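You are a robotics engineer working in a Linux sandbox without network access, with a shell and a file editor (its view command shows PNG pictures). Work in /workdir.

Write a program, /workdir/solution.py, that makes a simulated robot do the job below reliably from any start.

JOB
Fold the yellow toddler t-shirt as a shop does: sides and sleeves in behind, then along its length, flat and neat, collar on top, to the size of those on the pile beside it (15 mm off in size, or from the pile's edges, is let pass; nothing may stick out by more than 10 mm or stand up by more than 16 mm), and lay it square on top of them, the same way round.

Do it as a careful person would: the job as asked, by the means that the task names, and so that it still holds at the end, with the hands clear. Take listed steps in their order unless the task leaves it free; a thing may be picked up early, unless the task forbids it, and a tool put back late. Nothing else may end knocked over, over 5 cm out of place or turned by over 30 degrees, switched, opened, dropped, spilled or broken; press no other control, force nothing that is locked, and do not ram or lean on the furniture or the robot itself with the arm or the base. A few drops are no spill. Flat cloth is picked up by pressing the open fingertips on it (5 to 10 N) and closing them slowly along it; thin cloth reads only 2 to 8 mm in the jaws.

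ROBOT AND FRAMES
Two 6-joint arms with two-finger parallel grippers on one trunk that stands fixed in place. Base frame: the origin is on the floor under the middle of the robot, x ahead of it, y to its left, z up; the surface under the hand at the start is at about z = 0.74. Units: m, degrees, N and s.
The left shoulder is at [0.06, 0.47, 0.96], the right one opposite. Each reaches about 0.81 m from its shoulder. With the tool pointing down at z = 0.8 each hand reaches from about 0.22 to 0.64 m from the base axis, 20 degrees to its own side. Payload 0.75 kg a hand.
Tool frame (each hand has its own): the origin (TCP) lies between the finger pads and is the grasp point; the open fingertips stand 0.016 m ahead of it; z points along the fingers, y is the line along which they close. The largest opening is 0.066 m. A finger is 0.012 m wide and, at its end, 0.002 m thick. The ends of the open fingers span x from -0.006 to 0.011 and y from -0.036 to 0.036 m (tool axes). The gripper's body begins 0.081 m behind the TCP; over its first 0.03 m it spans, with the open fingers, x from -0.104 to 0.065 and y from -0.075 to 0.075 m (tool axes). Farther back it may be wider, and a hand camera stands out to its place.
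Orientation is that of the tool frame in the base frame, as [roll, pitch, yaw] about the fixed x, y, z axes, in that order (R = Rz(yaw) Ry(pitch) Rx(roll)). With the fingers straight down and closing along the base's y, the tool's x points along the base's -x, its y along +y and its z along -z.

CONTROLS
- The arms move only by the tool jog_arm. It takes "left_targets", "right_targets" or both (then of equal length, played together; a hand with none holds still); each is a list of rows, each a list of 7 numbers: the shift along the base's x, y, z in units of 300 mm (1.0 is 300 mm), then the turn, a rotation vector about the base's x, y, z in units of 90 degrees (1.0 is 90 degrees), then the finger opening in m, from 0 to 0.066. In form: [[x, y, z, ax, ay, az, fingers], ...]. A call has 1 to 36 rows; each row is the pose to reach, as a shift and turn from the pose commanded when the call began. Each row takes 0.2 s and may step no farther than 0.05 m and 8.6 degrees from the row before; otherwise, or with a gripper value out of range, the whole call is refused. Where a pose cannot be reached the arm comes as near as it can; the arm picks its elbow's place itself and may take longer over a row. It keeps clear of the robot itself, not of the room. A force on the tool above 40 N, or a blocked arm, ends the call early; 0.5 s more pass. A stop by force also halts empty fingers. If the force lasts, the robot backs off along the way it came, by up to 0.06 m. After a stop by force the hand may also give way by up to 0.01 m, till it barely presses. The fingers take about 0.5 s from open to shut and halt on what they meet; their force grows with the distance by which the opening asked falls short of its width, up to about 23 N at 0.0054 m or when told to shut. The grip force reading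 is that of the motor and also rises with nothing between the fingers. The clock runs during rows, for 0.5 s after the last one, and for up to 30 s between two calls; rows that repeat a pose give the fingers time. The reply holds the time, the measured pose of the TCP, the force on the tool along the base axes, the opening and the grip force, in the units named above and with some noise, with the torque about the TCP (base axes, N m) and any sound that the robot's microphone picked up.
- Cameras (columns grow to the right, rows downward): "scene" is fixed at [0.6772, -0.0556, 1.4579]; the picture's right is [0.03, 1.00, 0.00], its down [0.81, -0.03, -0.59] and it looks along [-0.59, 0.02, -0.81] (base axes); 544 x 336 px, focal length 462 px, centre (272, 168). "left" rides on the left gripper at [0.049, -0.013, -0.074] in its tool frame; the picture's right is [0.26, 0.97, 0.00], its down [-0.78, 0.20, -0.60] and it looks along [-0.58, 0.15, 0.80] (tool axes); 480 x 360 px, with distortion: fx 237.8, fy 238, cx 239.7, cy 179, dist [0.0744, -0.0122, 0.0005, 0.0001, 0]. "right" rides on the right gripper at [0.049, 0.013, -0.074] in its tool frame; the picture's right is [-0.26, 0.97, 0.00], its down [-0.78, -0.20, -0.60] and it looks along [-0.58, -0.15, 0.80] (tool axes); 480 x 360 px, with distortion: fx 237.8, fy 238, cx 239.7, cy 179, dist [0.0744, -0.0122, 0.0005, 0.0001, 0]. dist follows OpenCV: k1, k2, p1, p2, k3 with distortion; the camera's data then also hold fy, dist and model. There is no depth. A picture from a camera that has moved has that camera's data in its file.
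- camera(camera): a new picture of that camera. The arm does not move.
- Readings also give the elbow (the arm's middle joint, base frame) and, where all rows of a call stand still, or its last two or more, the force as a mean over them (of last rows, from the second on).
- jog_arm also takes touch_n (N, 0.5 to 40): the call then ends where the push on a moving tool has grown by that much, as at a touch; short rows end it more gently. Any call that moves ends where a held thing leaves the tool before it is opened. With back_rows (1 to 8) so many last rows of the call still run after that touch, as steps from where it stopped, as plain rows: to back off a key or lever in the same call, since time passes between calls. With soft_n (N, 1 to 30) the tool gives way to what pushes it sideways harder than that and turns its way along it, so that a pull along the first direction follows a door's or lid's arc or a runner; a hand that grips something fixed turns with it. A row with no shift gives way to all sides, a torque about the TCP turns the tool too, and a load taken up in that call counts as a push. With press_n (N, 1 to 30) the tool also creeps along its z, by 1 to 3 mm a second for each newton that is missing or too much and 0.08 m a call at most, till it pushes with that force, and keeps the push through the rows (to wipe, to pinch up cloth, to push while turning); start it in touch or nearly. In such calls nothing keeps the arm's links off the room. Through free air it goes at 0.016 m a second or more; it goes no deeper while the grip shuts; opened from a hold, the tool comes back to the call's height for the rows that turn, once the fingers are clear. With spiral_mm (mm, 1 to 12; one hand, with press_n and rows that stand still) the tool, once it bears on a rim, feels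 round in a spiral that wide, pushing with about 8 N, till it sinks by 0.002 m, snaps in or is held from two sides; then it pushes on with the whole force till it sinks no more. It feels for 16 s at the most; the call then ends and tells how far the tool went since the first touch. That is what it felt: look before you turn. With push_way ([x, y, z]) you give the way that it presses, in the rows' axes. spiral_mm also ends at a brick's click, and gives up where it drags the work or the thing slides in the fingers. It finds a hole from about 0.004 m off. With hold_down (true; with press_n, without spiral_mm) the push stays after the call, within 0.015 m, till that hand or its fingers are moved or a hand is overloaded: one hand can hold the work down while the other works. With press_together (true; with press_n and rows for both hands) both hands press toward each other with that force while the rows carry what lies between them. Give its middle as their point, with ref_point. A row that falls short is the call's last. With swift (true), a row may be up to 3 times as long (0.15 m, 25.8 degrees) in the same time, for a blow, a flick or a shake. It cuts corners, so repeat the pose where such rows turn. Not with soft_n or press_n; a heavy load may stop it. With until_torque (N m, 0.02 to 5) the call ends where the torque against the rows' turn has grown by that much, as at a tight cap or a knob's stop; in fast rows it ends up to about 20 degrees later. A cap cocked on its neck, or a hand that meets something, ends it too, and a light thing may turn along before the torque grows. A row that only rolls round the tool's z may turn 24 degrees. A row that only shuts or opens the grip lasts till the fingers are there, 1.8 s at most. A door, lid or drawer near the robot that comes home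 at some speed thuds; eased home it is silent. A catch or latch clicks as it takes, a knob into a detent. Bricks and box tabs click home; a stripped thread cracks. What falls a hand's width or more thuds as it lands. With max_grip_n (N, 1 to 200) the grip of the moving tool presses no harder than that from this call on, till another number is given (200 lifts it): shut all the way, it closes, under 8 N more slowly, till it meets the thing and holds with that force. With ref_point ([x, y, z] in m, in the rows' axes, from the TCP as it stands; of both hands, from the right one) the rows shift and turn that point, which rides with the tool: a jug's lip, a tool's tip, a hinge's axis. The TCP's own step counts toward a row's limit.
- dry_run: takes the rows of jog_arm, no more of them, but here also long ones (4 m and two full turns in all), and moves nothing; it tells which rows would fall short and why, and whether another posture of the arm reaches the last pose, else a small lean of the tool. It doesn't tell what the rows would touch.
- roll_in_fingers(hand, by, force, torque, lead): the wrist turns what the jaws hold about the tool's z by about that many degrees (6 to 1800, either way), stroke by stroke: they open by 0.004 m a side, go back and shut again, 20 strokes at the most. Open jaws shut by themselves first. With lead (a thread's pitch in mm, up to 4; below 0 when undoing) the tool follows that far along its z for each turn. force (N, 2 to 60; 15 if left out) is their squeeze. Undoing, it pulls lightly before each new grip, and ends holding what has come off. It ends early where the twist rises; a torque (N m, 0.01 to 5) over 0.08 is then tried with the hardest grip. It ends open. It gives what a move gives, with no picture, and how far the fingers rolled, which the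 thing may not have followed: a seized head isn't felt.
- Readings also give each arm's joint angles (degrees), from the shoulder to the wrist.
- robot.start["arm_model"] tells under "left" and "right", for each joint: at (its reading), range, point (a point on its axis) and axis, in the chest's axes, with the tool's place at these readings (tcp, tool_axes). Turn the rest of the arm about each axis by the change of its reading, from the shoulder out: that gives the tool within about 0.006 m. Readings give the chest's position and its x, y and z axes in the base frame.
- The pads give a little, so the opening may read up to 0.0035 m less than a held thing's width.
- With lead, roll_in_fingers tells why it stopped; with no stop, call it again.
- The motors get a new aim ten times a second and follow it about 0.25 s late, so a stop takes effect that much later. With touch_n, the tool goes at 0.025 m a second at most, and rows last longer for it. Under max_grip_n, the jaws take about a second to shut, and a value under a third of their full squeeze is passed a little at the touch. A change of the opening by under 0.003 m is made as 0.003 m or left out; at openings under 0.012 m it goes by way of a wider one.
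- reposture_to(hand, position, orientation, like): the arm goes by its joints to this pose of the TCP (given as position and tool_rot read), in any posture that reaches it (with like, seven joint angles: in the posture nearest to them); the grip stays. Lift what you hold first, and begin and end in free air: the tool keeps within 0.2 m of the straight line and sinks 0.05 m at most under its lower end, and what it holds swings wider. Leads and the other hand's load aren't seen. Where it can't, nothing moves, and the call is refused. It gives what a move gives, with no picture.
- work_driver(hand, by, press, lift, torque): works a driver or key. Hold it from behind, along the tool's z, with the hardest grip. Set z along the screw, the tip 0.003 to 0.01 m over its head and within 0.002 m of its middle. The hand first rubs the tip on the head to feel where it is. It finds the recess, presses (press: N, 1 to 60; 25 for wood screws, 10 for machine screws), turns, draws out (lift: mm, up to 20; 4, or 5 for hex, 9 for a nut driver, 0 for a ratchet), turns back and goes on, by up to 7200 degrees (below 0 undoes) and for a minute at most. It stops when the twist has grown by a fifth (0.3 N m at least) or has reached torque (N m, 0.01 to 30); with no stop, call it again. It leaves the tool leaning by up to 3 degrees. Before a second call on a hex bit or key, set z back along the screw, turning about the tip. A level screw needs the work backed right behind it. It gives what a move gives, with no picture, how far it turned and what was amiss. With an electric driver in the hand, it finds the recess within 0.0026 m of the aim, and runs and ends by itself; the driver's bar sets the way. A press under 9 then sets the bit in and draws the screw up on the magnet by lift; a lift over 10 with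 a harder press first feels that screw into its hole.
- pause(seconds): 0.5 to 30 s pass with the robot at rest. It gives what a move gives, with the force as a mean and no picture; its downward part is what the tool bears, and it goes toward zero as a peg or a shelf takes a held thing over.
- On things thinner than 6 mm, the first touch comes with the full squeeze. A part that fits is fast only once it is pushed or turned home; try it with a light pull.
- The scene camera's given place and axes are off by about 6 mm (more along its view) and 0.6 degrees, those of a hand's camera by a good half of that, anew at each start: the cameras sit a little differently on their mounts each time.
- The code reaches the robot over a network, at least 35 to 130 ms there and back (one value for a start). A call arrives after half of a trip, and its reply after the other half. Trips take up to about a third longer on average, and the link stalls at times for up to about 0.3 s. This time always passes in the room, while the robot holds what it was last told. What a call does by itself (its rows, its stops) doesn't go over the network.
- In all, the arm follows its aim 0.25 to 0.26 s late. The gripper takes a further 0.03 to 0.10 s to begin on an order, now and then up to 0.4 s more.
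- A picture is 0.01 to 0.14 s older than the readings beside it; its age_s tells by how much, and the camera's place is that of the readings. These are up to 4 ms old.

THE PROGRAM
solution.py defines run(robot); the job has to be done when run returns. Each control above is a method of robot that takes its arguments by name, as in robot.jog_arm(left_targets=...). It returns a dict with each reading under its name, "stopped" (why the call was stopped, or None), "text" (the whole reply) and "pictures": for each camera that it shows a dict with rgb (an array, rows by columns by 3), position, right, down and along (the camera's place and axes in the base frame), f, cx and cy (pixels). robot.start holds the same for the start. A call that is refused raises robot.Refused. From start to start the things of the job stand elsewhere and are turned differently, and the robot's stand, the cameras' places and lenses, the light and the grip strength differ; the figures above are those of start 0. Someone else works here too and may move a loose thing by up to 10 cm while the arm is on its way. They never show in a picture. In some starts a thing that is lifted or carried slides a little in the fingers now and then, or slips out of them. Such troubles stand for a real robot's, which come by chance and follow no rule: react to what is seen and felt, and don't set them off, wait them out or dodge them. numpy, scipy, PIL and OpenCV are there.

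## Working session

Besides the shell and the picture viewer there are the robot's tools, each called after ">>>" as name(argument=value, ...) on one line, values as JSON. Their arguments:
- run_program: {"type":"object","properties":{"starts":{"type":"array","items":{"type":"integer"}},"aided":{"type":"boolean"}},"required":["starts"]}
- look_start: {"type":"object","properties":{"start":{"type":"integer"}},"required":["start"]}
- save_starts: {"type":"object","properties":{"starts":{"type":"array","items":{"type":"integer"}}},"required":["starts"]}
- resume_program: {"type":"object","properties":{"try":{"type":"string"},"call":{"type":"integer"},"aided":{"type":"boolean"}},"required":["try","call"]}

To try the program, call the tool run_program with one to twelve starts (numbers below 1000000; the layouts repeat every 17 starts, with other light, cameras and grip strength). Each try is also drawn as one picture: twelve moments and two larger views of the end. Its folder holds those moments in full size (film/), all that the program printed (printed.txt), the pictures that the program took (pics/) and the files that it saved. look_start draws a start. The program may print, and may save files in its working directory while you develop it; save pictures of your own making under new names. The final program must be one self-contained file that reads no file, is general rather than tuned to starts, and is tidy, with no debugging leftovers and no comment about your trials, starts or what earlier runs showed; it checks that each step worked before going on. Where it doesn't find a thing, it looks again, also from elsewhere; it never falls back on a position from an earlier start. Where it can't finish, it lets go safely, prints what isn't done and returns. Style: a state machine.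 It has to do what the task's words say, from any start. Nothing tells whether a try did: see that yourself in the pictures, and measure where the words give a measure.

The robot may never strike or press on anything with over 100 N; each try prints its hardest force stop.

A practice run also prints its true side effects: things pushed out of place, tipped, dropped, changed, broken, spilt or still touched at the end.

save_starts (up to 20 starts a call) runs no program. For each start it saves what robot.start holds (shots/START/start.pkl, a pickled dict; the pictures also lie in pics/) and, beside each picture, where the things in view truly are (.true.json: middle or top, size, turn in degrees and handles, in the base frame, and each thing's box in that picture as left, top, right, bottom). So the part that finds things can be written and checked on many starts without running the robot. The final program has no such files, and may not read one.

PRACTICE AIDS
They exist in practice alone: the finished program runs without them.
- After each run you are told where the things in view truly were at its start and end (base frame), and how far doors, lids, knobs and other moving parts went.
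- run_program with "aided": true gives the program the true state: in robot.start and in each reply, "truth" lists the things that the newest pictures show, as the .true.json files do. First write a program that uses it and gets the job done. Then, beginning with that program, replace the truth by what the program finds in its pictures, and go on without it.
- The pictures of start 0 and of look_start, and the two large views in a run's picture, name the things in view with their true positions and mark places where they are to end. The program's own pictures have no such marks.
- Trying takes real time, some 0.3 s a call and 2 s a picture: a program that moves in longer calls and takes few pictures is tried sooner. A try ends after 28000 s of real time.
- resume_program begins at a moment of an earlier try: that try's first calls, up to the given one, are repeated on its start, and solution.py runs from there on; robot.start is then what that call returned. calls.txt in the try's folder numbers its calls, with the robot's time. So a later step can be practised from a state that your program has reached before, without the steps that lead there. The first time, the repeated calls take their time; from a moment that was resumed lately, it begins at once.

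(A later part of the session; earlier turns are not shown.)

```bash
cd /workdir/dev/final; sed -n 272,540p c_job.py
```

```text
                middle, area = largest_patch(views, "blue", self.pile_top - 0.01)
                if area > 0.5 * self.size.prod():
                    fit, good = fit_pile(blue_edges(views, self.pile_top), middle)
                    if len(good) > 80:
                        self.carrier, self.pile = arm, Frame.fitted(fit, -arm.side, self.pile_top)
                        dev_pile(self, "far", fit, good)  # DEV
                        return
        raise GiveUp("the pile is not to be seen")

    def refit_pile(self, views, slack):
        """Place the pile from close by. Returns the size that it shows, or None if it isn't where it was."""
        fit, good = fit_outline(blue_edges(views, self.pile_top), pile_outline, [*self.pile.pose, *(self.size - ROUNDING)],
                                [0.05, 0.05, 0.1, slack, slack], 0.024)
        if len(good) < 150:
            return None
        self.pile = Frame.fitted(fit, self.pile.side, self.pile_top)
        dev_pile(self, "near", fit, good)  # DEV
        return fit[3:]

    def pack_edges(self, edges, frame):
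        """Leave out the middle of the pack's fold, where its print shows."""
        u, v = frame.local(edges).T
        return edges[(u > -0.05) | (abs(v) > 0.06)]

    def find_pack(self, views, guess):
        """Place the folded shirt near a guess. False if it isn't there."""
        edges = self.pack_edges(near(yellow_edges(views, PACK), guess.o, 0.2), guess)
        fit, good = fit_outline(edges, pack_outline, [*guess.pose, *self.pack_size], [0.03, 0.03, 0.2, 0.012, 0.012], 0.032)
        self.pack = Frame.fitted(fit, self.pile.side)
        dev_pack(self, guess, fit, good, edges)  # DEV
        if len(good) < max(80, 0.5 * len(edges)):
            return False
        self.pack_size = fit[3:]
        return True

    def survey(self):
        pictures = self.hands.robot.start["pictures"]
        views = self.find_shirt([self.hands.scene] + [View(pictures[arm.name], arm) for arm in self.arms], FIRST_TOUR)
        if largest_patch(views, "blue", self.pile_top)[0][1] > 0:
            self.carrier = self.arms[0]
        return self.measure_pile

    def measure_pile(self):
        """The pile's height, in whole shirts, and the size to fold to."""
        self.attempt("measure the pile", 3)
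        self.find_pile([self.carrier, self.hands.other(self.carrier)])
        views = self.hands.look_over(self.carrier, self.pile, [(0.025, -0.05), (0.025, 0.03), (0.025, 0.11)], self.pile_top)
        u, v, heights = relief(views, Frame(self.pile.o, self.pile.yaw, z=TABLE + SHIRT_THICKNESS))
        heights = heights[(abs(u) < 0.06) & (abs(v) < 0.06) & np.isfinite(heights)]
        if len(heights) < 1000:
            return self.measure_pile
        self.pile_top = TABLE + SHIRT_THICKNESS * (1 + round((np.median(heights) + 0.002) / SHIRT_THICKNESS))
        LOG(f"    HEIGHT {mm(np.median(heights) + SHIRT_THICKNESS)} {len(heights)}")  # DEV
        size = self.refit_pile(views, 0.01)
        if size is None:
            return self.measure_pile
        self.size = size + ROUNDING
        cuff = self.pile.local(STAGE.at(0.275, self.carrier.side * CUFF))
        room = off_outline(cuff[None], pile_outline(*self.size))[0][0]
        self.place = STAGE.moved(0, -self.carrier.side * np.clip(0.045 - room, 0, 0.018))
        LOG(f"    ROOM {mm(room)}")  # DEV
        self.hands.go({arm: Pose(np.array([0.45, 0.2 * arm.side, 0.95]), attitude(0)) for arm in self.arms})
        return self.stage

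    def locate(self):
        self.attempt("keep track of the shirt", 12)
        self.find_shirt([], SHORT_TOUR)
        return self.stage

    # ------------------------------------------------------------ folding

    def stage(self):
        """Draw the shirt smooth to where both arms reach it all, pulling at the end that leads."""
        shirt, place, drags = self.shirt, self.place, self.tries["draw the shirt into reach"]
        ahead, aside = place.local(shirt.o)
        off = max(abs(ahead) / 0.008, abs(place.local(shirt.at(0.3, 0))[1]) / 0.016, abs(shirt.yaw) / 4.5)
        if off < 1 + drags // 2 and (self.smooth or drags > 3):
            return self.fold_length if all(self.folds.values()) else self.fold_hem
        self.attempt("draw the shirt into reach", 8)
        if ahead > 0.015 or ahead > -0.012 and (abs(aside) > 0.04 or not self.smooth):
            u, half, splay, goal = 0.04, 0.115, 0, place.moved(-0.032, 0)
        else:
            u, half, splay, goal = 0.30, 0.135, 45, place.moved(0, 0.3 * math.sin(math.radians(0.1 * shirt.yaw)), -0.1 * shirt.yaw)

        def fingers(frame, z, push=0.0):
            if any(self.folds.values()):
                return self.hands.pair(frame, u, 0.064, z + 0.004, push=push)
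            tips = {arm: frame.at(u, arm.side * half, z) for arm in self.arms}
            return {arm: Pose(tip, arm.within_reach(tip, attitude(frame.yaw - arm.side * splay)), 0.0, push) for arm, tip in tips.items()}

        self.hands.hover(fingers(shirt, 0.03))
        self.hands.go(fingers(shirt, 0.004), fingers(shirt, 0.004, 2), fingers(goal, 0.004, 2), fingers(goal, 0.004, 2),
                      fingers(goal, 0.004), fingers(goal, 0.012), fingers(goal, 0.04), step=0.012, turn=7)
        return self.locate

    def open_side(self):
        """The arm whose side is to be folded next, and the shirt's frame with v toward that side."""
        arm = next(arm for arm in self.arms if not self.folds[arm])
        return arm, self.shirt.facing(arm.side)

    def take_side(self, arm, side, part, at, width, outline, search):
        """Pinch a part of one side while the other hand keeps away. Returns the nip, or None."""
        first = self.attempt(f"fold the {arm.name} {part} in", 4) == 1
        other = self.hands.other(arm)
        aside = Pose(np.array([0.33, 0.24 * other.side, 1.0]), attitude(0, -5))
        if np.linalg.norm(other.goal.tip - aside.tip) > 0.02:
            self.hands.go({other: aside})
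        nips = {arm: Nip.plan(arm, at, side.V, width, attitude(side.yaw))}
        nips, recognised = self.hands.aim(nips, FLAT, None if self.stray else outline, search)
        self.stray = None
        held = (recognised or not first) and self.hands.take_hold(nips, FLAT)
        return held[arm] if held else None

    def fold_hem(self):
        """Lay the hem's corner over, past its place and back, so that the fold lies close."""
        arm, side = self.open_side()
        u, corner = self.stray or (0.0, HEM_CORNER)
        v = corner - HEM_GATHER
        nip = self.take_side(arm, side, "hem", side.at(u + 0.017, v), HEM_GATHER + 0.016, side.place(self.outline()), 0.024)
        if not nip:
            return self.check_side if arm in self.begun else self.locate
        self.begun.add(arm)
        end = nip.at + 0.003 * side.U - (2 * v - self.size[1] - HEM_SLACK) * side.V
        carried = self.hands.swing(arm, end - 0.02 * side.V + 0.018 * UP, attitude(side.yaw), 12)
        if carried:
            self.hands.go({arm: Pose(end + 0.010 * UP, attitude(side.yaw), 0.0)}, rows=2)
        self.hands.let_go([arm], -0.035 * side.V, 0.018)
        return self.fold_sleeve if carried and not self.tries[f"fold the {arm.name} sleeve in"] else self.check_side

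    def fold_sleeve(self):
        """Lay the sleeve over. The fold of the hem has drawn it a little inward and toward the hem."""
        arm, side = self.open_side()
        second, drawn = any(self.folds.values()), side if self.stray else side.moved(-0.025, -0.011)
        u, cuff = self.stray or (0.292, CUFF)
        v = cuff - SLEEVE_GATHER
        if not self.take_side(arm, side, "sleeve", drawn.at(u, v), SLEEVE_GATHER + 0.013, drawn.place(self.outline()), 0.04):
            return self.check_side
        end = side.at(min(u + 0.025, 0.292), self.size[1] + SLEEVE_SLACK[second] - v, 0.028 if second else 0.02)
        self.hands.swing(arm, end, attitude(side.yaw), 18)
        self.hands.let_go([arm], -0.025 * side.V + 0.004 * UP, 0.02)
        return self.check_side

    def check_side(self):
        """Find the fold line, and go back to whatever still lies outside it."""
        arm, _ = self.open_side()
        views = self.hands.look({arm: Pose(np.array([0.54, 0.03 * arm.side, 0.98]), attitude(0))})
        views += self.hands.look({arm: Pose(np.array([0.35, 0.15 * arm.side, 1.0]), attitude(0, -8))})
        views.append(self.hands.see(self.hands.other(arm)))
        edges, half, before = yellow_edges(views, FLAT._replace(height=0.004, radius=0.003)), self.size[1] / 2, self.shirt
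        for search in (0.024, 0.104):
            fit, good = fit_outline(edges, lambda *fold: self.outline({arm: fold}), [*before.pose, half, half],
                                    [0.03, 0.03, 0.1, 0.015, 0.015], search)
            found = len(good) > max(100, 0.4 * len(edges))
            if found:
                self.shirt = Frame.fitted(fit)
                break
        u, v = self.shirt.facing(arm.side).local(edges).T
        out = np.flatnonzero((v > half + 0.025) & (v < CUFF + 0.03) & (u > -0.03) & (u < LENGTH))
        dev_fit(self, f"side {arm.name} folds {mm(fit[3:])} {len(good)}/{len(edges)} out {len(out)} {mm(np.sort(v)[-5:])}")  # DEV
        if len(out) < 10:
            self.folds[arm] = tuple(fit[3:])
            if not found or np.linalg.norm(self.shirt.o - before.o) > 0.03:
                return self.locate
            return self.fold_length if all(self.folds.values()) else self.fold_hem
        hem = out[u[out] < 0.06]
        if len(hem) >= 10:
            corner = hem[np.argsort(v[hem])[-3]]
            self.stray = (max(u[corner] - 0.01, 0), v[corner]) if v[corner] < HEM_CORNER - 0.015 else None
            return self.fold_hem
        corner = out[np.argsort(v[out])[-3]]
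        self.stray = (u[corner], v[corner]) if v[corner] < CUFF - 0.05 else None
        return self.fold_sleeve

    def fold_length(self):
        """Take the hem with both hands, draw the shirt back by it and lay it over the collar."""
        self.undone = STEPS[1:]
        first, hands = self.attempt("fold the shirt along its length", 4) == 1, self.hands
        edges = yellow_edges(hands.look(hands.pair(self.shirt, 0.17, 0.11, 0.21, OPEN)), STRIP)
        end = self.shirt.local(edges[edges[:, 2:] @ self.shirt.U[:2] < -0.8])[:, 0]
        guess = [*self.shirt.pose, *self.folds[self.arms[0]], *self.folds[self.arms[1]], np.median(end) if len(end) > 20 else 0.0]
        fit, good = fit_outline(edges, strip_outline, guess, [0.03, 0.03, 0.1, 0.015, 0.015, 0.015, 0.015, 0.005], 0.024)
        if len(good) < 150:
            return self.locate
        strip, outline, grip = Frame.fitted(fit), strip_outline(*fit[3:]), fit[7] + STRIP_GATHER
        self.shirt = strip
        dev_fit(self, f"strip folds {mm(fit[3:])} {len(good)}/{len(edges)} end {mm(guess[-1])}")  # DEV
        poses = hands.pair(strip, 0, 0, 0)
        nips = {arm: Nip.plan(arm, strip.at(grip, arm.side * (edge - 0.022)), -strip.U, STRIP_GATHER + 0.014, poses[arm].rot, 6)
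                for arm, edge in zip(self.arms, fit[[3, 5]])}
        nips, recognised = hands.aim(nips, STRIP, strip.place(outline), 0.016)
        nips = (recognised or not first) and hands.take_hold(nips, STRIP)
        if not nips:
            return self.locate

        left, right = (nips[arm].at for arm in self.arms)
        hem, half, back = Frame((left + right) / 2, strip.yaw), (left - right) @ strip.V / 2, 0.045
        way = [(0, 0.03), (-back / 2, 0.08), (-back, 0.125), (0.01 - back, 0.16), (0.08 - back, 0.172), (0.16 - back, 0.155)]
        carried = hands.go(*[hands.pair(hem, u, half, z) for u, z in way], step=0.028, learn=0.5)
        if not carried or min(arm.opening for arm in self.arms) < LEAST_HELD:
            hands.go(hands.pair(hem, 0, half, min(self.arms[0].goal.tip[2] - TABLE, 0.1)), hands.pair(hem, -0.01, half, 0.025), step=0.028)
            hands.let_go(self.arms, -0.01 * hem.U, 0.024)
            return self.locate

        neck = strip.moved(NECK - 0.045 - back, 0)
        edges = near(yellow_edges([hands.see(arm) for arm in self.arms], STRIP), neck.o, 0.14)
        collar, good = fit_outline(edges, lambda: outline - [NECK, 0], neck.pose, [0.03, 0.02, 0.05], 0.04)
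        self.shirt = Frame.fitted(collar).moved(-NECK, 0)
        dev_fit(self, f"collar {mm(collar[:2] - neck.o[:2])} {len(good)}/{len(edges)}")  # DEV
        self.shirt = self.shirt.moved(0, (fit[4] - fit[6]) / 2).facing(self.pile.side)
        reach = min(2 * (LENGTH - self.size[0]) - FOLD_SLACK, NECK)
        end = self.shirt.moved(reach - grip, -0.9 * SHEAR, -math.degrees(SHEAR / 0.19))
        hands.go(hands.pair(end, -0.055, half, 0.125), hands.pair(end, -0.02, half, 0.08), hands.pair(end, 0, half, 0.04),
                 step=0.022, hold=1, learn=0.8)
        hands.let_go(self.arms, 0.025 * end.U + 0.004 * UP, 0.024)
        return self.check_pack

    def check_pack(self):
        views = [view for u in (0.29, 0.335) for view in self.hands.look(self.hands.pair(self.shirt, u, 0.10, 0.17, OPEN))]
        if not self.find_pack(views, self.shirt.moved(LENGTH - self.size[0] / 2, 0)):
            return self.seek_pack
        self.undone = STEPS[2:]
        return self.seek_pile

    # ------------------------------------------------------------ onto the pile

    def watch_post(self, arm):
        """Where the free hand has the near side of the pile in view."""
        def heading(a, b):
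            return math.degrees(math.atan2(b[1] - a[1], b[0] - a[0]))

        post = Frame(arm.shoulder, np.clip(heading(arm.shoulder, self.pile.o), -62, 62)).at(0.635, 0, 0.28)
        return Pose(post, attitude(heading(post, self.pile.at(0, 0.06)) - 9 * arm.side, 32))

    def near_side(self, edges):
        """How far (v) from the pile's middle these edges run along its near side, or None."""
        u, v = self.pile.local(edges).T
        side = v[(edges[:, 2:] @ self.pile.V[:2] > 0.7) & (abs(u) < 0.075) & (abs(v - 0.12) < 0.08)]
        LOG(f"    SIDE {len(side)} {mm(np.quantile(side, [.1, .3, .5, .7, .9])) if len(side) else 0}")  # DEV
        return np.median(side) if len(side) > 10 else None

    def seek_pile(self):
        """Find the pile again, and note where the free hand sees its near side while that is bare."""
        self.attempt("keep track of the pile", 4)
        self.find_pile([self.carrier])
        watcher = self.hands.other(self.carrier)
        parked = watcher.goal
        self.hands.go({watcher: self.watch_post(watcher)})
        self.brink = self.near_side(blue_edges([self.hands.see(watcher)], self.pile_top)) or self.brink
        self.hands.go({watcher: parked})
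        return self.slide

    def seek_pack(self):
        """Look all over for the folded shirt. If it has fallen open, it is folded again."""
        self.attempt("find the folded shirt", 3)
        views = [view for place in WIDE_TOUR for view in self.hands.look_down(*place)]
        middle, area = largest_patch(views, "yellow", TABLE + PACK.height)
        if area and abs(self.pile.local(middle)).max() < 0.12:
            raise GiveUp("the shirt has not come down on the pile as it should")
        if area > 1.5 * self.size.prod():
            return self.locate
        if area < 0.5 * self.size.prod() or not self.find_pack(views, Frame(middle, self.pack.yaw, self.pile.side)):
            return self.seek_pack
        self.undone = STEPS[2:]
        return self.seek_pile

    def berth(self):
        """Where the shirt is to lie: on the pile, but clear of the robot's stand if the pile is close to that."""
        ahead = self.pile.axes[0, :2]
        short = STAND + 0.008 - self.pile.rear(self.size)
```

```bash
cd /workdir/dev/final; diff /tmp/c_job_025.py c_job.py; ls /workdir/dev; cat /workdir/dev/preledge2.py; cat /workdir/dev/rounds.py
```

```text
148c148
< SLEEVE_SLACK = (0.016, 0.019)    # the same for the first sleeve and the second
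---
> SLEEVE_SLACK = (0.013, 0.015)    # the same for the first sleeve and the second
151c151
< PACK_GRIP = 0.002         # where along the pack it is taken, from its middle
---
> PACK_GRIP = 0.006         # where along the pack it is taken, from its middle
155,156c155,156
< FLUSH = 0.010             # seen aslant, an edge that is flush with the pile's seems to be this far beyond it
< LAG = 0.004               # upper layers that lie farther than this beside the lower ones are stroked back
---
> FLUSH = 0.008             # seen aslant, an edge that is flush with the pile's seems to be this far beyond it
> LAG = 0.0075              # an upper half that lies farther than this beside the lower one is stroked back
195c195
<         self.lag = 0.0                                # how far (v) the upper layers lie beside the lower ones
---
>         self.lag = 0.0                                # how far (v) the shirt's upper half lies beside its lower one
594c594,595
<         for u, scoop in ((PACK_GRIP, 8), (PACK_GRIP, 4), (PACK_GRIP - 0.012, 4), (PACK_GRIP - 0.024, 0)):
---
>         for nearer, scoop in ((0, 8), (0.005, 8), (0.005, 4), (0.011, 4), (0.017, 4), (0.028, 0)):
>             u = PACK_GRIP - nearer
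642c643
<         end, over = planned + 0.012, 0.0
---
>         end, over, farthest = planned + 0.012, 0.0, planned - 0.02
645c646
<             end -= min(0.8 * over, 0.012)
---
>             end = max(end - min(0.8 * over, 0.012), farthest)
652c653
<             if over < 0.003 or arm.opening < LEAST_HELD or end < planned - 0.025:
---
>             if over < 0.003 or arm.opening < LEAST_HELD or end == farthest:
690c691,692
<         self.lag = neck_v - middles[1] - 0.002
---
>         ledges = ledge(views[-1], pile, 1), ledge(views[0], pile, -1)
>         self.lag = ledges[1] - ledges[0] + 0.6 * np.clip(neck_v - middles[1] - 0.002, -0.012, 0.012)
699a702
>                   "a layer of the shirt sticks out": max(ledges) > STICK_OUT_LIMIT,
702c705
<         dev_result(self, f"seen neck {mm([neck_u, neck_v])} {clarity:.3f} sides {mm(sides)} fold {mm(fold)} shift {mm(pile.local(self.pack.o))} turn {math.degrees(turn):.1f} bump {mm(bumps.max())} lag {mm(self.lag)} rear {mm(self.pack.rear(size))} {self.undone}")  # DEV
---
>         dev_result(self, f"seen neck {mm([neck_u, neck_v])} {clarity:.3f} sides {mm(sides)} fold {mm(fold)} shift {mm(pile.local(self.pack.o))} turn {math.degrees(turn):.1f} bump {mm(bumps.max())} lag {mm(neck_v - middles[1] - 0.002)} ledges {mm(ledges)} rear {mm(self.pack.rear(size))} {self.undone}")  # DEV
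709c712
<         if self.lag > LAG + 0.003 * self.tries["smooth"] and self.tries["smooth"] < 3:
---
>         if abs(self.lag) > LAG and self.tries["smooth"] < 4:
741c744
<         """Stroke the upper layers, which slid as the pack was turned over, back over the lower ones."""
---
>         """Stroke the upper half, which slid as the pack was turned over, back over the lower one."""
743,745c746,748
<         stroke = min(1.3 * self.lag, 0.017) + 0.003
<         start = Frame(self.pile.at(0.02, stroke / 2), self.pile.yaw - 90 * self.pile.side, z=self.pile_top + 0.009)
<         self.hands.drag(self.carrier, start, start.moved(stroke, 0), LIGHT, PILE_FRICTION * LIGHT * start.U)
---
>         way, stroke = np.sign(self.lag), min(abs(self.lag) + 0.004, 0.02)
>         start = Frame(self.pile.at(0.023, -0.028 * way), self.pile.yaw - 90 * self.pile.side, z=self.pile_top + 0.009)
>         self.hands.drag(self.carrier, start, start.moved(way * stroke, 0), LIGHT, PILE_FRICTION * LIGHT * way * start.U)
bump.py
bump2.py
cam.pkl
collar2.py
comp.py
crease.py
crease2.py
crop.py
drags.py
e1.py
e10.py
e11.py
e12.py
e2.py
e3.py
e4.py
e5.py
e6.py
e7.py
e8.py
e9.py
edge18.py
edges.py
exp1.py
exp2.py
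exp3.py
exp4.py
exp5.py
exp6.py
feat.py
film.py
final
fitcam.py
fitoff.py
fitservo.py
fitservo2.py
flush.py
fol.py
folds.py
foldtest.py
held.py
hmap.py
land.py
ledges.py
lib0.py
lib1.py
lib2.py
masks.py
masks2.py
mock.py
mock2.py
mont.py
nipe.py
nipv.py
ortho.py
pats.py
pilemove.py
pilet.py
pre.py
preledge.py
preledge2.py
reach6.py
reg.py
repile.py
res.py
res2.py
rounds.py
scenes.py
see1.py
see2.py
see3.py
show.py
sizes.py
skew.py
stand.py
t1.py
t10.py
t11.py
t12.py
t13.py
t14.py
t15.py
t16.py
t17.py
t2.py
t3.py
t4.py
t5.py
t6.py
t7.py
t8.py
t9.py
tests18.py
tex_blue.png
tex_yellow.png
thin.py
top.py
util.py
v.py
watch.py
wp.py
zoom.py
from v import *
ims=[]; rows=[]
for d in sum((dirs(b,'all') for b in sys.argv[1:]),[]):
    R=load(d); t=open(d+'/log.txt').read(); xs=sel(R,'check_slide'); ys=sel(R,'check_pack','l')
    P=pile(R,xs); Y=ys[-1]['truth']['yellow']; yaw=float(re.findall(r'collar .* at \[.*?\] (\S+)',t)[-1]); F0=M['Frame'](Y['centre'],yaw,1,.74).moved(.012,0)
    a0=[M['ledge'](view(R,y),F0,1) for y in ys[-2:]]; L=[]
    for k in range(0,len(xs),4):
        Y=xs[k+1]['truth']['yellow']; c=P.local(np.array(Y['centre'])); F=M['Frame'](P.at(c[0]+.012,c[1]),P.yaw,1,.74); L.append(round(1e3*M['ledge'](view(R,xs[k]),F,1)))
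    mv=F0.local(F.o)*1e3; s=eval(re.findall(r'strip folds (\[.*?\])',t)[-1])
    print(d[-4:],f'L{int(d[-4:])%17:2}',np.round(np.array(a0)*1e3),L,'slides',t.count('== slide'),'takes',t.count('== take_pack'),mv.round(),round(P.yaw-yaw),s)
    rows.append((1e3*max(a0),L[-1],t.count('== slide'),*mv,P.yaw-yaw,*s[:4]))
    ims.append(label(ortho([view(R,y) for y in ys[-2:]+sel(R,'check_pack','r')[-2:]],F0,-.115,.115,-.115,.115,0.012,1080),f'{d[-4:]} {L}'))
A=np.array(rows); print(np.corrcoef(A.T)[:2].round(2),A.mean(0).round(),A.std(0).round())
mont(ims,6,ims[0].shape[0])
import glob,re,sys,numpy as np
for d in sorted(glob.glob(f'/workdir/runs/{sys.argv[1]}_*')):
    n=int(d.split('start')[1])
    if len(sys.argv)>2 and str(n) not in sys.argv[2]: continue
    t=open(d+'/log.txt').read(); post=t[t.index('== turn_over'):]
    H=re.findall(r'RESULT held lean (\S+) end (\S+) o (\S+) \S+ edge (\S+) brink (\S+) over (\S+)',t)
    print('#',n,'L',n%17,re.findall(r'LIFTED \S+ (\S+).* u (.*)',t),[(h[1],h[5]) for h in H],re.findall(r'strip folds (\[.*?\])',t)[-1],re.findall(r'PACK .*? size (\[.*?\])',t)[-1])
    for m in re.finditer(r'RESULT seen neck (\[.*?\]) \S+ sides (\[\[.*?\]\]) fold (\[.*?\]) shift (\[.*?\]) turn (\S+) bump (\d+) lag (\S+)(?: ledges (\[.*?\]))?.*\n +TRUE top (\d+) c (\[.*?\]) box (\[\[.*?\]\]) neck (\[.*?\]).*mine (\[.*?\])\n(?:== (\w+))?',post):
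        x=m.groups(); box=np.array(eval(x[10])); dr=re.match(r'(?:(?!== inspect).)*?DRAG want (\[.*?\]) (\S+) got \[.*?\] (\[.*?\])',post[m.end():],re.S)
        print(f"   sh {x[3]:9} t {x[4]:>4} lag {x[6]:>3} {x[7] or '':8} {x[1]:24} | c {str(eval(x[9])[:2]):10} u {box[:,0].min()} {box[:,0].max()} v {box[:,1].max()} {box[:,1].min()} nk {eval(x[11])[1]} top {x[8]} m {x[12]} {(x[13] or '')[:3]}",*(dr.groups() if dr else ''))
```

```bash
cd /workdir/dev; cat v.py | head -60; cat ledges.py; time python3 preledge2.py 024 025 026 2>&1 | tail -45
```

```text
"""shared loader for the new rec format"""
import sys, glob, cv2, pickle, numpy as np, os, re
sys.path.insert(0,'/workdir/dev'); from mont import mont
M={}
exec(''.join(open('/workdir/dev/final/'+f).read() for f in ('a_motion.py','b_vision.py','c_job.py')),M); M['LOG']=lambda x:None
def dirs(b,st):
    return sorted(glob.glob(f'/workdir/runs/{b}_start*'),key=lambda d:int(d.split('start')[1])) if st=='all' else [f'/workdir/runs/{b}_start{s}' for s in st.split(',')]
def load(d):
    R=pickle.load(open(d+'/rec.pkl','rb')); A={}
    for h,v in R['arms'].items(): a=object.__new__(M['Arm']); a.__dict__.update(v); A[h]=a
    R['A']=A; return R
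def view(R,x):
    a=R['A'].get(x['cam'])
    if a: a.q=x['q']; a.opening=x['opening']; return M['View'](x['pic'],a)
    return M['View'](x['pic'],None,R['nudge'])
def sel(R,tag,cam=None): return [x for x in R['rec'] if x['tag']==tag and (cam is None or x['cam'][0]==cam)]
def pile(R,xs=None):
    B=[x['truth']['blue'] for x in (xs or R['rec']) if 'blue' in x['truth']]
    if B: B=B[-1]; return M['Frame'](B['centre'],B['yaw']+90,1,0.78)
    p=R['pile']; return M['Frame'](p[:2],np.degrees(p[2]),1,0.78)
def ortho(V,F,u0,u1,v0,v1,z,ppm):
    us=np.arange(u1,u0,-1/ppm); vs=np.arange(v1,v0,-1/ppm)
    G=M['level_grid'](us,vs,z).astype(float)@F.axes.T+F.o
    out=np.zeros(G.shape,np.float32); best=np.zeros(G.shape[:2])
    for v in V:
        ok=v.sample(cv2.erode((~v.hand).astype(np.uint8),np.ones((5,5))),G)>0.99
        d=G-v.c; w=ok*(d@v.rot[:,2]>0)*(-d[...,2])/np.linalg.norm(d,axis=-1)**2.5
        im=v.sample(v.rgb,G); m=w>best; out[m]=im[m]; best[m]=w[m]
    return np.ascontiguousarray(np.clip(out*215,0,255).astype(np.uint8)[...,::-1])
def label(im,t,c=(0,0,255)): cv2.putText(im,t,(4,16),0,0.5,c,1); return im
from v import *
for d in sum((dirs(b,'all') for b in sys.argv[1:]),[]):
    if not os.path.exists(d+'/rec.pkl'): continue
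    R=load(d); t=open(d+'/log.txt').read(); xs=sel(R,'inspect'); out=[]
    if not xs: continue
    st=[s for s in re.findall(r'== (\w+)',t[t.index('== turn_over'):]) if s in('pat','square','smooth_top')]+['']*3
    lag=re.findall(r' lag (\S+)',t)+['']*9
    for k in range(0,len(xs),5):
        F=pile(R,xs[:k+5]); l,r=M['ledge'](view(R,xs[k+4]),F,1),M['ledge'](view(R,xs[k]),F,-1)
        out.append(f"{l*1000:.0f}/{r*1000:.0f}({lag[k//5]}) {dict(pat='p',square='Q',smooth_top='S').get(st[k//5],'')}")
    print(d[-4:],' '.join(out))
2454 L 6 [18. 18.] [16] slides 1 takes 1 [  99. -180.] -14 [79, 68, 94, 87, 17]
2473 L 8 [26. 25.] [22] slides 1 takes 1 [ -61. -221.] -23 [74, 80, 82, 90, 10]
2490 L 8 [16. 16.] [16] slides 1 takes 1 [ -68. -225.] -23 [74, 76, 85, 90, 9]
2508 L 9 [21. 21.] [20] slides 1 takes 1 [  39. -211.] -11 [77, 72, 87, 96, 12]
2527 L11 [12. 11.] [0, 0] slides 2 takes 1 [  94. -330.] -30 [73, 75, 85, 95, 5]
2547 L14 [7. 7.] [5] slides 1 takes 1 [  49. -167.] 2 [77, 82, 85, 85, 12]
2566 L16 [27. 25.] [28] slides 1 takes 1 [ -41. -234.] -12 [76, 81, 98, 89, 8]
2570 L 3 [21. 20.] [17] slides 1 takes 1 [ -23. -211.] 24 [68, 71, 85, 88, 15]
2588 L 4 [22. 22.] [18] slides 1 takes 1 [-130. -201.] 12 [51, 79, 82, 94, 9]
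2608 L 7 [28. 28.] [22, 26] slides 2 takes 1 [-176. -196.] 22 [73, 68, 92, 93, 17]
2633 L15 [14. 14.] [11] slides 1 takes 1 [   3. -115.] 1 [78, 75, 87, 87, 10]
2637 L 2 [13. 13.] [11] slides 1 takes 1 [ -15. -303.] -19 [81, 79, 78, 91, 10]
2654 L 2 [22. 22.] [20] slides 1 takes 1 [ -28. -296.] -21 [54, 80, 85, 86, 8]
2675 L 6 [24. 23.] [24, 24] slides 2 takes 1 [  82. -187.] -18 [87, 82, 80, 93, 11]
2694 L 8 [20. 19.] [18] slides 1 takes 1 [ -71. -237.] -24 [76, 79, 82, 97, 9]
2714 L11 [15. 15.] [14, 13] slides 2 takes 1 [  97. -331.] -30 [70, 77, 95, 94, 15]
2734 L14 [12. 13.] [10] slides 1 takes 1 [  59. -161.] 3 [67, 79, 89, 92, 12]
2752 L15 [14. 14.] [9] slides 1 takes 1 [ -27. -185.] 20 [62, 83, 90, 82, 9]
2770 L16 [25. 26.] [25] slides 1 takes 1 [ -52. -238.] -15 [83, 90, 74, 89, 9]
2774 L 3 [28. 28.] [28] slides 1 takes 1 [ -40. -208.] 22 [60, 74, 83, 101, 15]
2795 L 7 [18. 19.] [17] slides 1 takes 1 [-202. -178.] 14 [69, 85, 91, 90, 9]
2805 L 0 [18. 18.] [16, 16] slides 2 takes 1 [  -4. -272.] 1 [71, 78, 91, 96, 11]
2832 L10 [25. 25.] [22] slides 1 takes 1 [  33. -246.] -26 [83, 83, 76, 93, 9]
2851 L12 [22. 23.] [21] slides 1 takes 1 [  -3. -228.] -24 [74, 77, 82, 88, 13]
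2870 L14 [27. 26.] [26] slides 1 takes 1 [  44. -183.] -1 [75, 81, 77, 90, 11]
2888 L15 [0. 0.] [0] slides 1 takes 1 [ -11. -199.] 20 [70, 82, 80, 80, 7]
2893 L 3 [18. 20.] [16] slides 1 takes 1 [ -39. -203.] 20 [69, 76, 86, 97, 12]
2913 L 6 [12. 12.] [8, 10] slides 2 takes 1 [  98. -178.] -14 [80, 83, 92, 89, 9]
2938 L14 [16. 16.] [13] slides 1 takes 1 [  52. -169.] 1 [74, 76, 88, 91, 13]
2945 L 4 [17. 16.] [14, 13] slides 2 takes 1 [-121. -210.] 15 [75, 77, 86, 88, 10]
2970 L12 [27. 26.] [24] slides 1 takes 1 [ -22. -230.] -28 [76, 72, 78, 91, 9]
2991 L16 [16. 16.] [14] slides 1 takes 1 [ -47. -232.] -12 [80, 88, 84, 85, 10]
3001 L 9 [16. 18.] [16] slides 1 takes 1 [  59. -204.] -7 [77, 79, 83, 91, 11]
3010 L 1 [14. 14.] [12] slides 1 takes 1 [ -70. -221.] 19 [73, 80, 84, 86, 11]
3039 L13 [16. 16.] [16] slides 1 takes 1 [ -46. -202.] 13 [69, 72, 85, 95, 12]
3048 L 5 [18. 18.] [16] slides 1 takes 1 [ -18. -243.] -7 [72, 88, 84, 84, 5]
[[ 1.    0.96 -0.07 -0.28 -0.06 -0.16 -0.01 -0.14 -0.15  0.43]
 [ 0.96  1.   -0.13 -0.29  0.02 -0.12  0.05 -0.09 -0.14  0.38]] [  19.   16.    1.  -14. -218.   -4.   73.   79.   85.   90.] [ 6.  7.  0. 73. 45. 18.  7.  5.  5.  4.]
real	0m26.658s
user	0m24.042s
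sys	0m0.916s
```

```bash
cd /workdir/dev; python3 - <<'E'
import cv2
im=cv2.imread('/tmp/a.png'); print(im.shape)
E
python3 ledges.py 024 025 026
```

```text
(1494, 1494, 3)
2454 10/10(6) p 13/7(3) Q 16/7(1) p 14/6(0) 
2473 0/0(3) p 0/0(1) Q 4/0(-5) p 0/0(-3) 
2490 0/6(20) p 0/0(13) S 6/0(10) S 10/0(-15) Q 8/0(-12) p 4/0(-6) 
2508 0/0(8) p 0/0(7) S 0/0(4) 
2527 0/5(1) p 0/0(-4) 
2547 0/8(10) p 0/6(4) S 0/6(4) Q 0/6(2) p 0/5(2) 
2566 0/0(10) p 0/0(10) S 0/0(6) Q 4/0(3) p 5/0(4) p 0/0(5) Q 0/0(2) p 0/0(2) 
2570 0/14(15) p 0/14(16) S 0/11(8) S 0/10(6) Q 0/12(6) p 0/12(7) 
2588 0/6(-1) p 0/5(-1) Q 0/0(-12) Q 0/0(-14) p 0/0(-10) 
2608 0/0(7) p 0/0(3) Q 5/0(1) p 5/0(-1) 
2633 0/11(8) p 0/7(-2) Q 0/10(4) p 0/8(0) 
2637 0/7(11) p 0/0(4) S 0/0(2) Q 0/0() 
2654 0/0(0) p 0/0(-2) Q 0/0(-5) p 0/0(-3) 
2675 9/0(0) p 0/0(0) Q 10/0(-2) Q 9/0(-2) p 10/0(-4) p 10/0(-4) 
2694 0/0(3) p 0/0(2) Q 0/0(2) p 0/0(2) 
2714 0/8(3) p 5/5(-2) 
2734 0/15(8) p 0/15(8) S 0/13(5) 
2752 0/13(7) p 0/14(12) S 0/12(5) 
2770 0/0(3) p 0/0(2) Q 0/0(3) p 0/0(3) 
2774 0/0(-3) p 0/0(-4) Q 0/0(-3) p 0/0(-5) 
2795 0/6(7) p 0/0(5) S 0/0(2) 
2805 0/0(-1) p 0/0(-2) p 0/0(-2) 
2832 0/0(7) p 0/0(6) S 0/0(4) Q 0/0(2) p 0/0(2) 
2851 0/0(3) p 0/0(2) 
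2870 0/0(7) p 0/0(6) Q 0/0(3) p 0/0(4) p 0/0(2) 
2888 0/20(20) p 0/20(20) S 0/18(16) S 0/0(6) Q 0/20(19) S 0/0(10) Q 0/20(19) S 0/15(13) Q 0/24(22) p 0/22(22) 
2893 0/8(0) p 0/6(-1) Q 0/5(2) p 0/0(0) 
2913 0/10(8) p 0/8(7) S 5/5(1) Q 5/6(-1) p 5/6(-1) 
2938 0/8(7) p 0/7(4) S 0/0(4) Q 0/6(4) S 0/0(2) Q 0/8(4) S 0/0(1) p 0/0(1) 
2945 0/10(8) p 0/8(7) S 0/6(5) S 0/6(4) Q 0/10(4) S 0/7(3) S 0/6(1) Q 0/10(8) p 0/10(7) 
2970 5/0(4) p 5/0(1) 
2991 0/0(0) p 0/0(0) p 0/0(0) p 0/0(0) p 0/0(0) 
3001 0/10(15) p 0/7(12) S 5/0(1) Q 7/0(-1) Q 8/0(-2) S 6/0(0) Q 10/0(-6) S 8/0(-3) S 5/0(-2) p 5/0(-3) p 5/0(-3) 
3010 0/10(10) p 0/8(4) S 0/5(2) Q 0/6(10) S 0/5(7) S 0/0(6) Q 0/8(14) S 0/6(10) Q 0/10(14) p 0/8(10) 
3039 0/5(-1) p 0/5(-3) Q 0/0(-7) p 0/0(-6) p 0/0(-6) p 0/0(-7) 
3048 0/8(4) p 0/7(2) S 0/6(1) p 0/6(1) Q 0/8(7) S 0/5(-4) Q 0/9(8) S 0/0(-8) Q 0/12(12) S 0/0(2) p 0/0(-5) 
```

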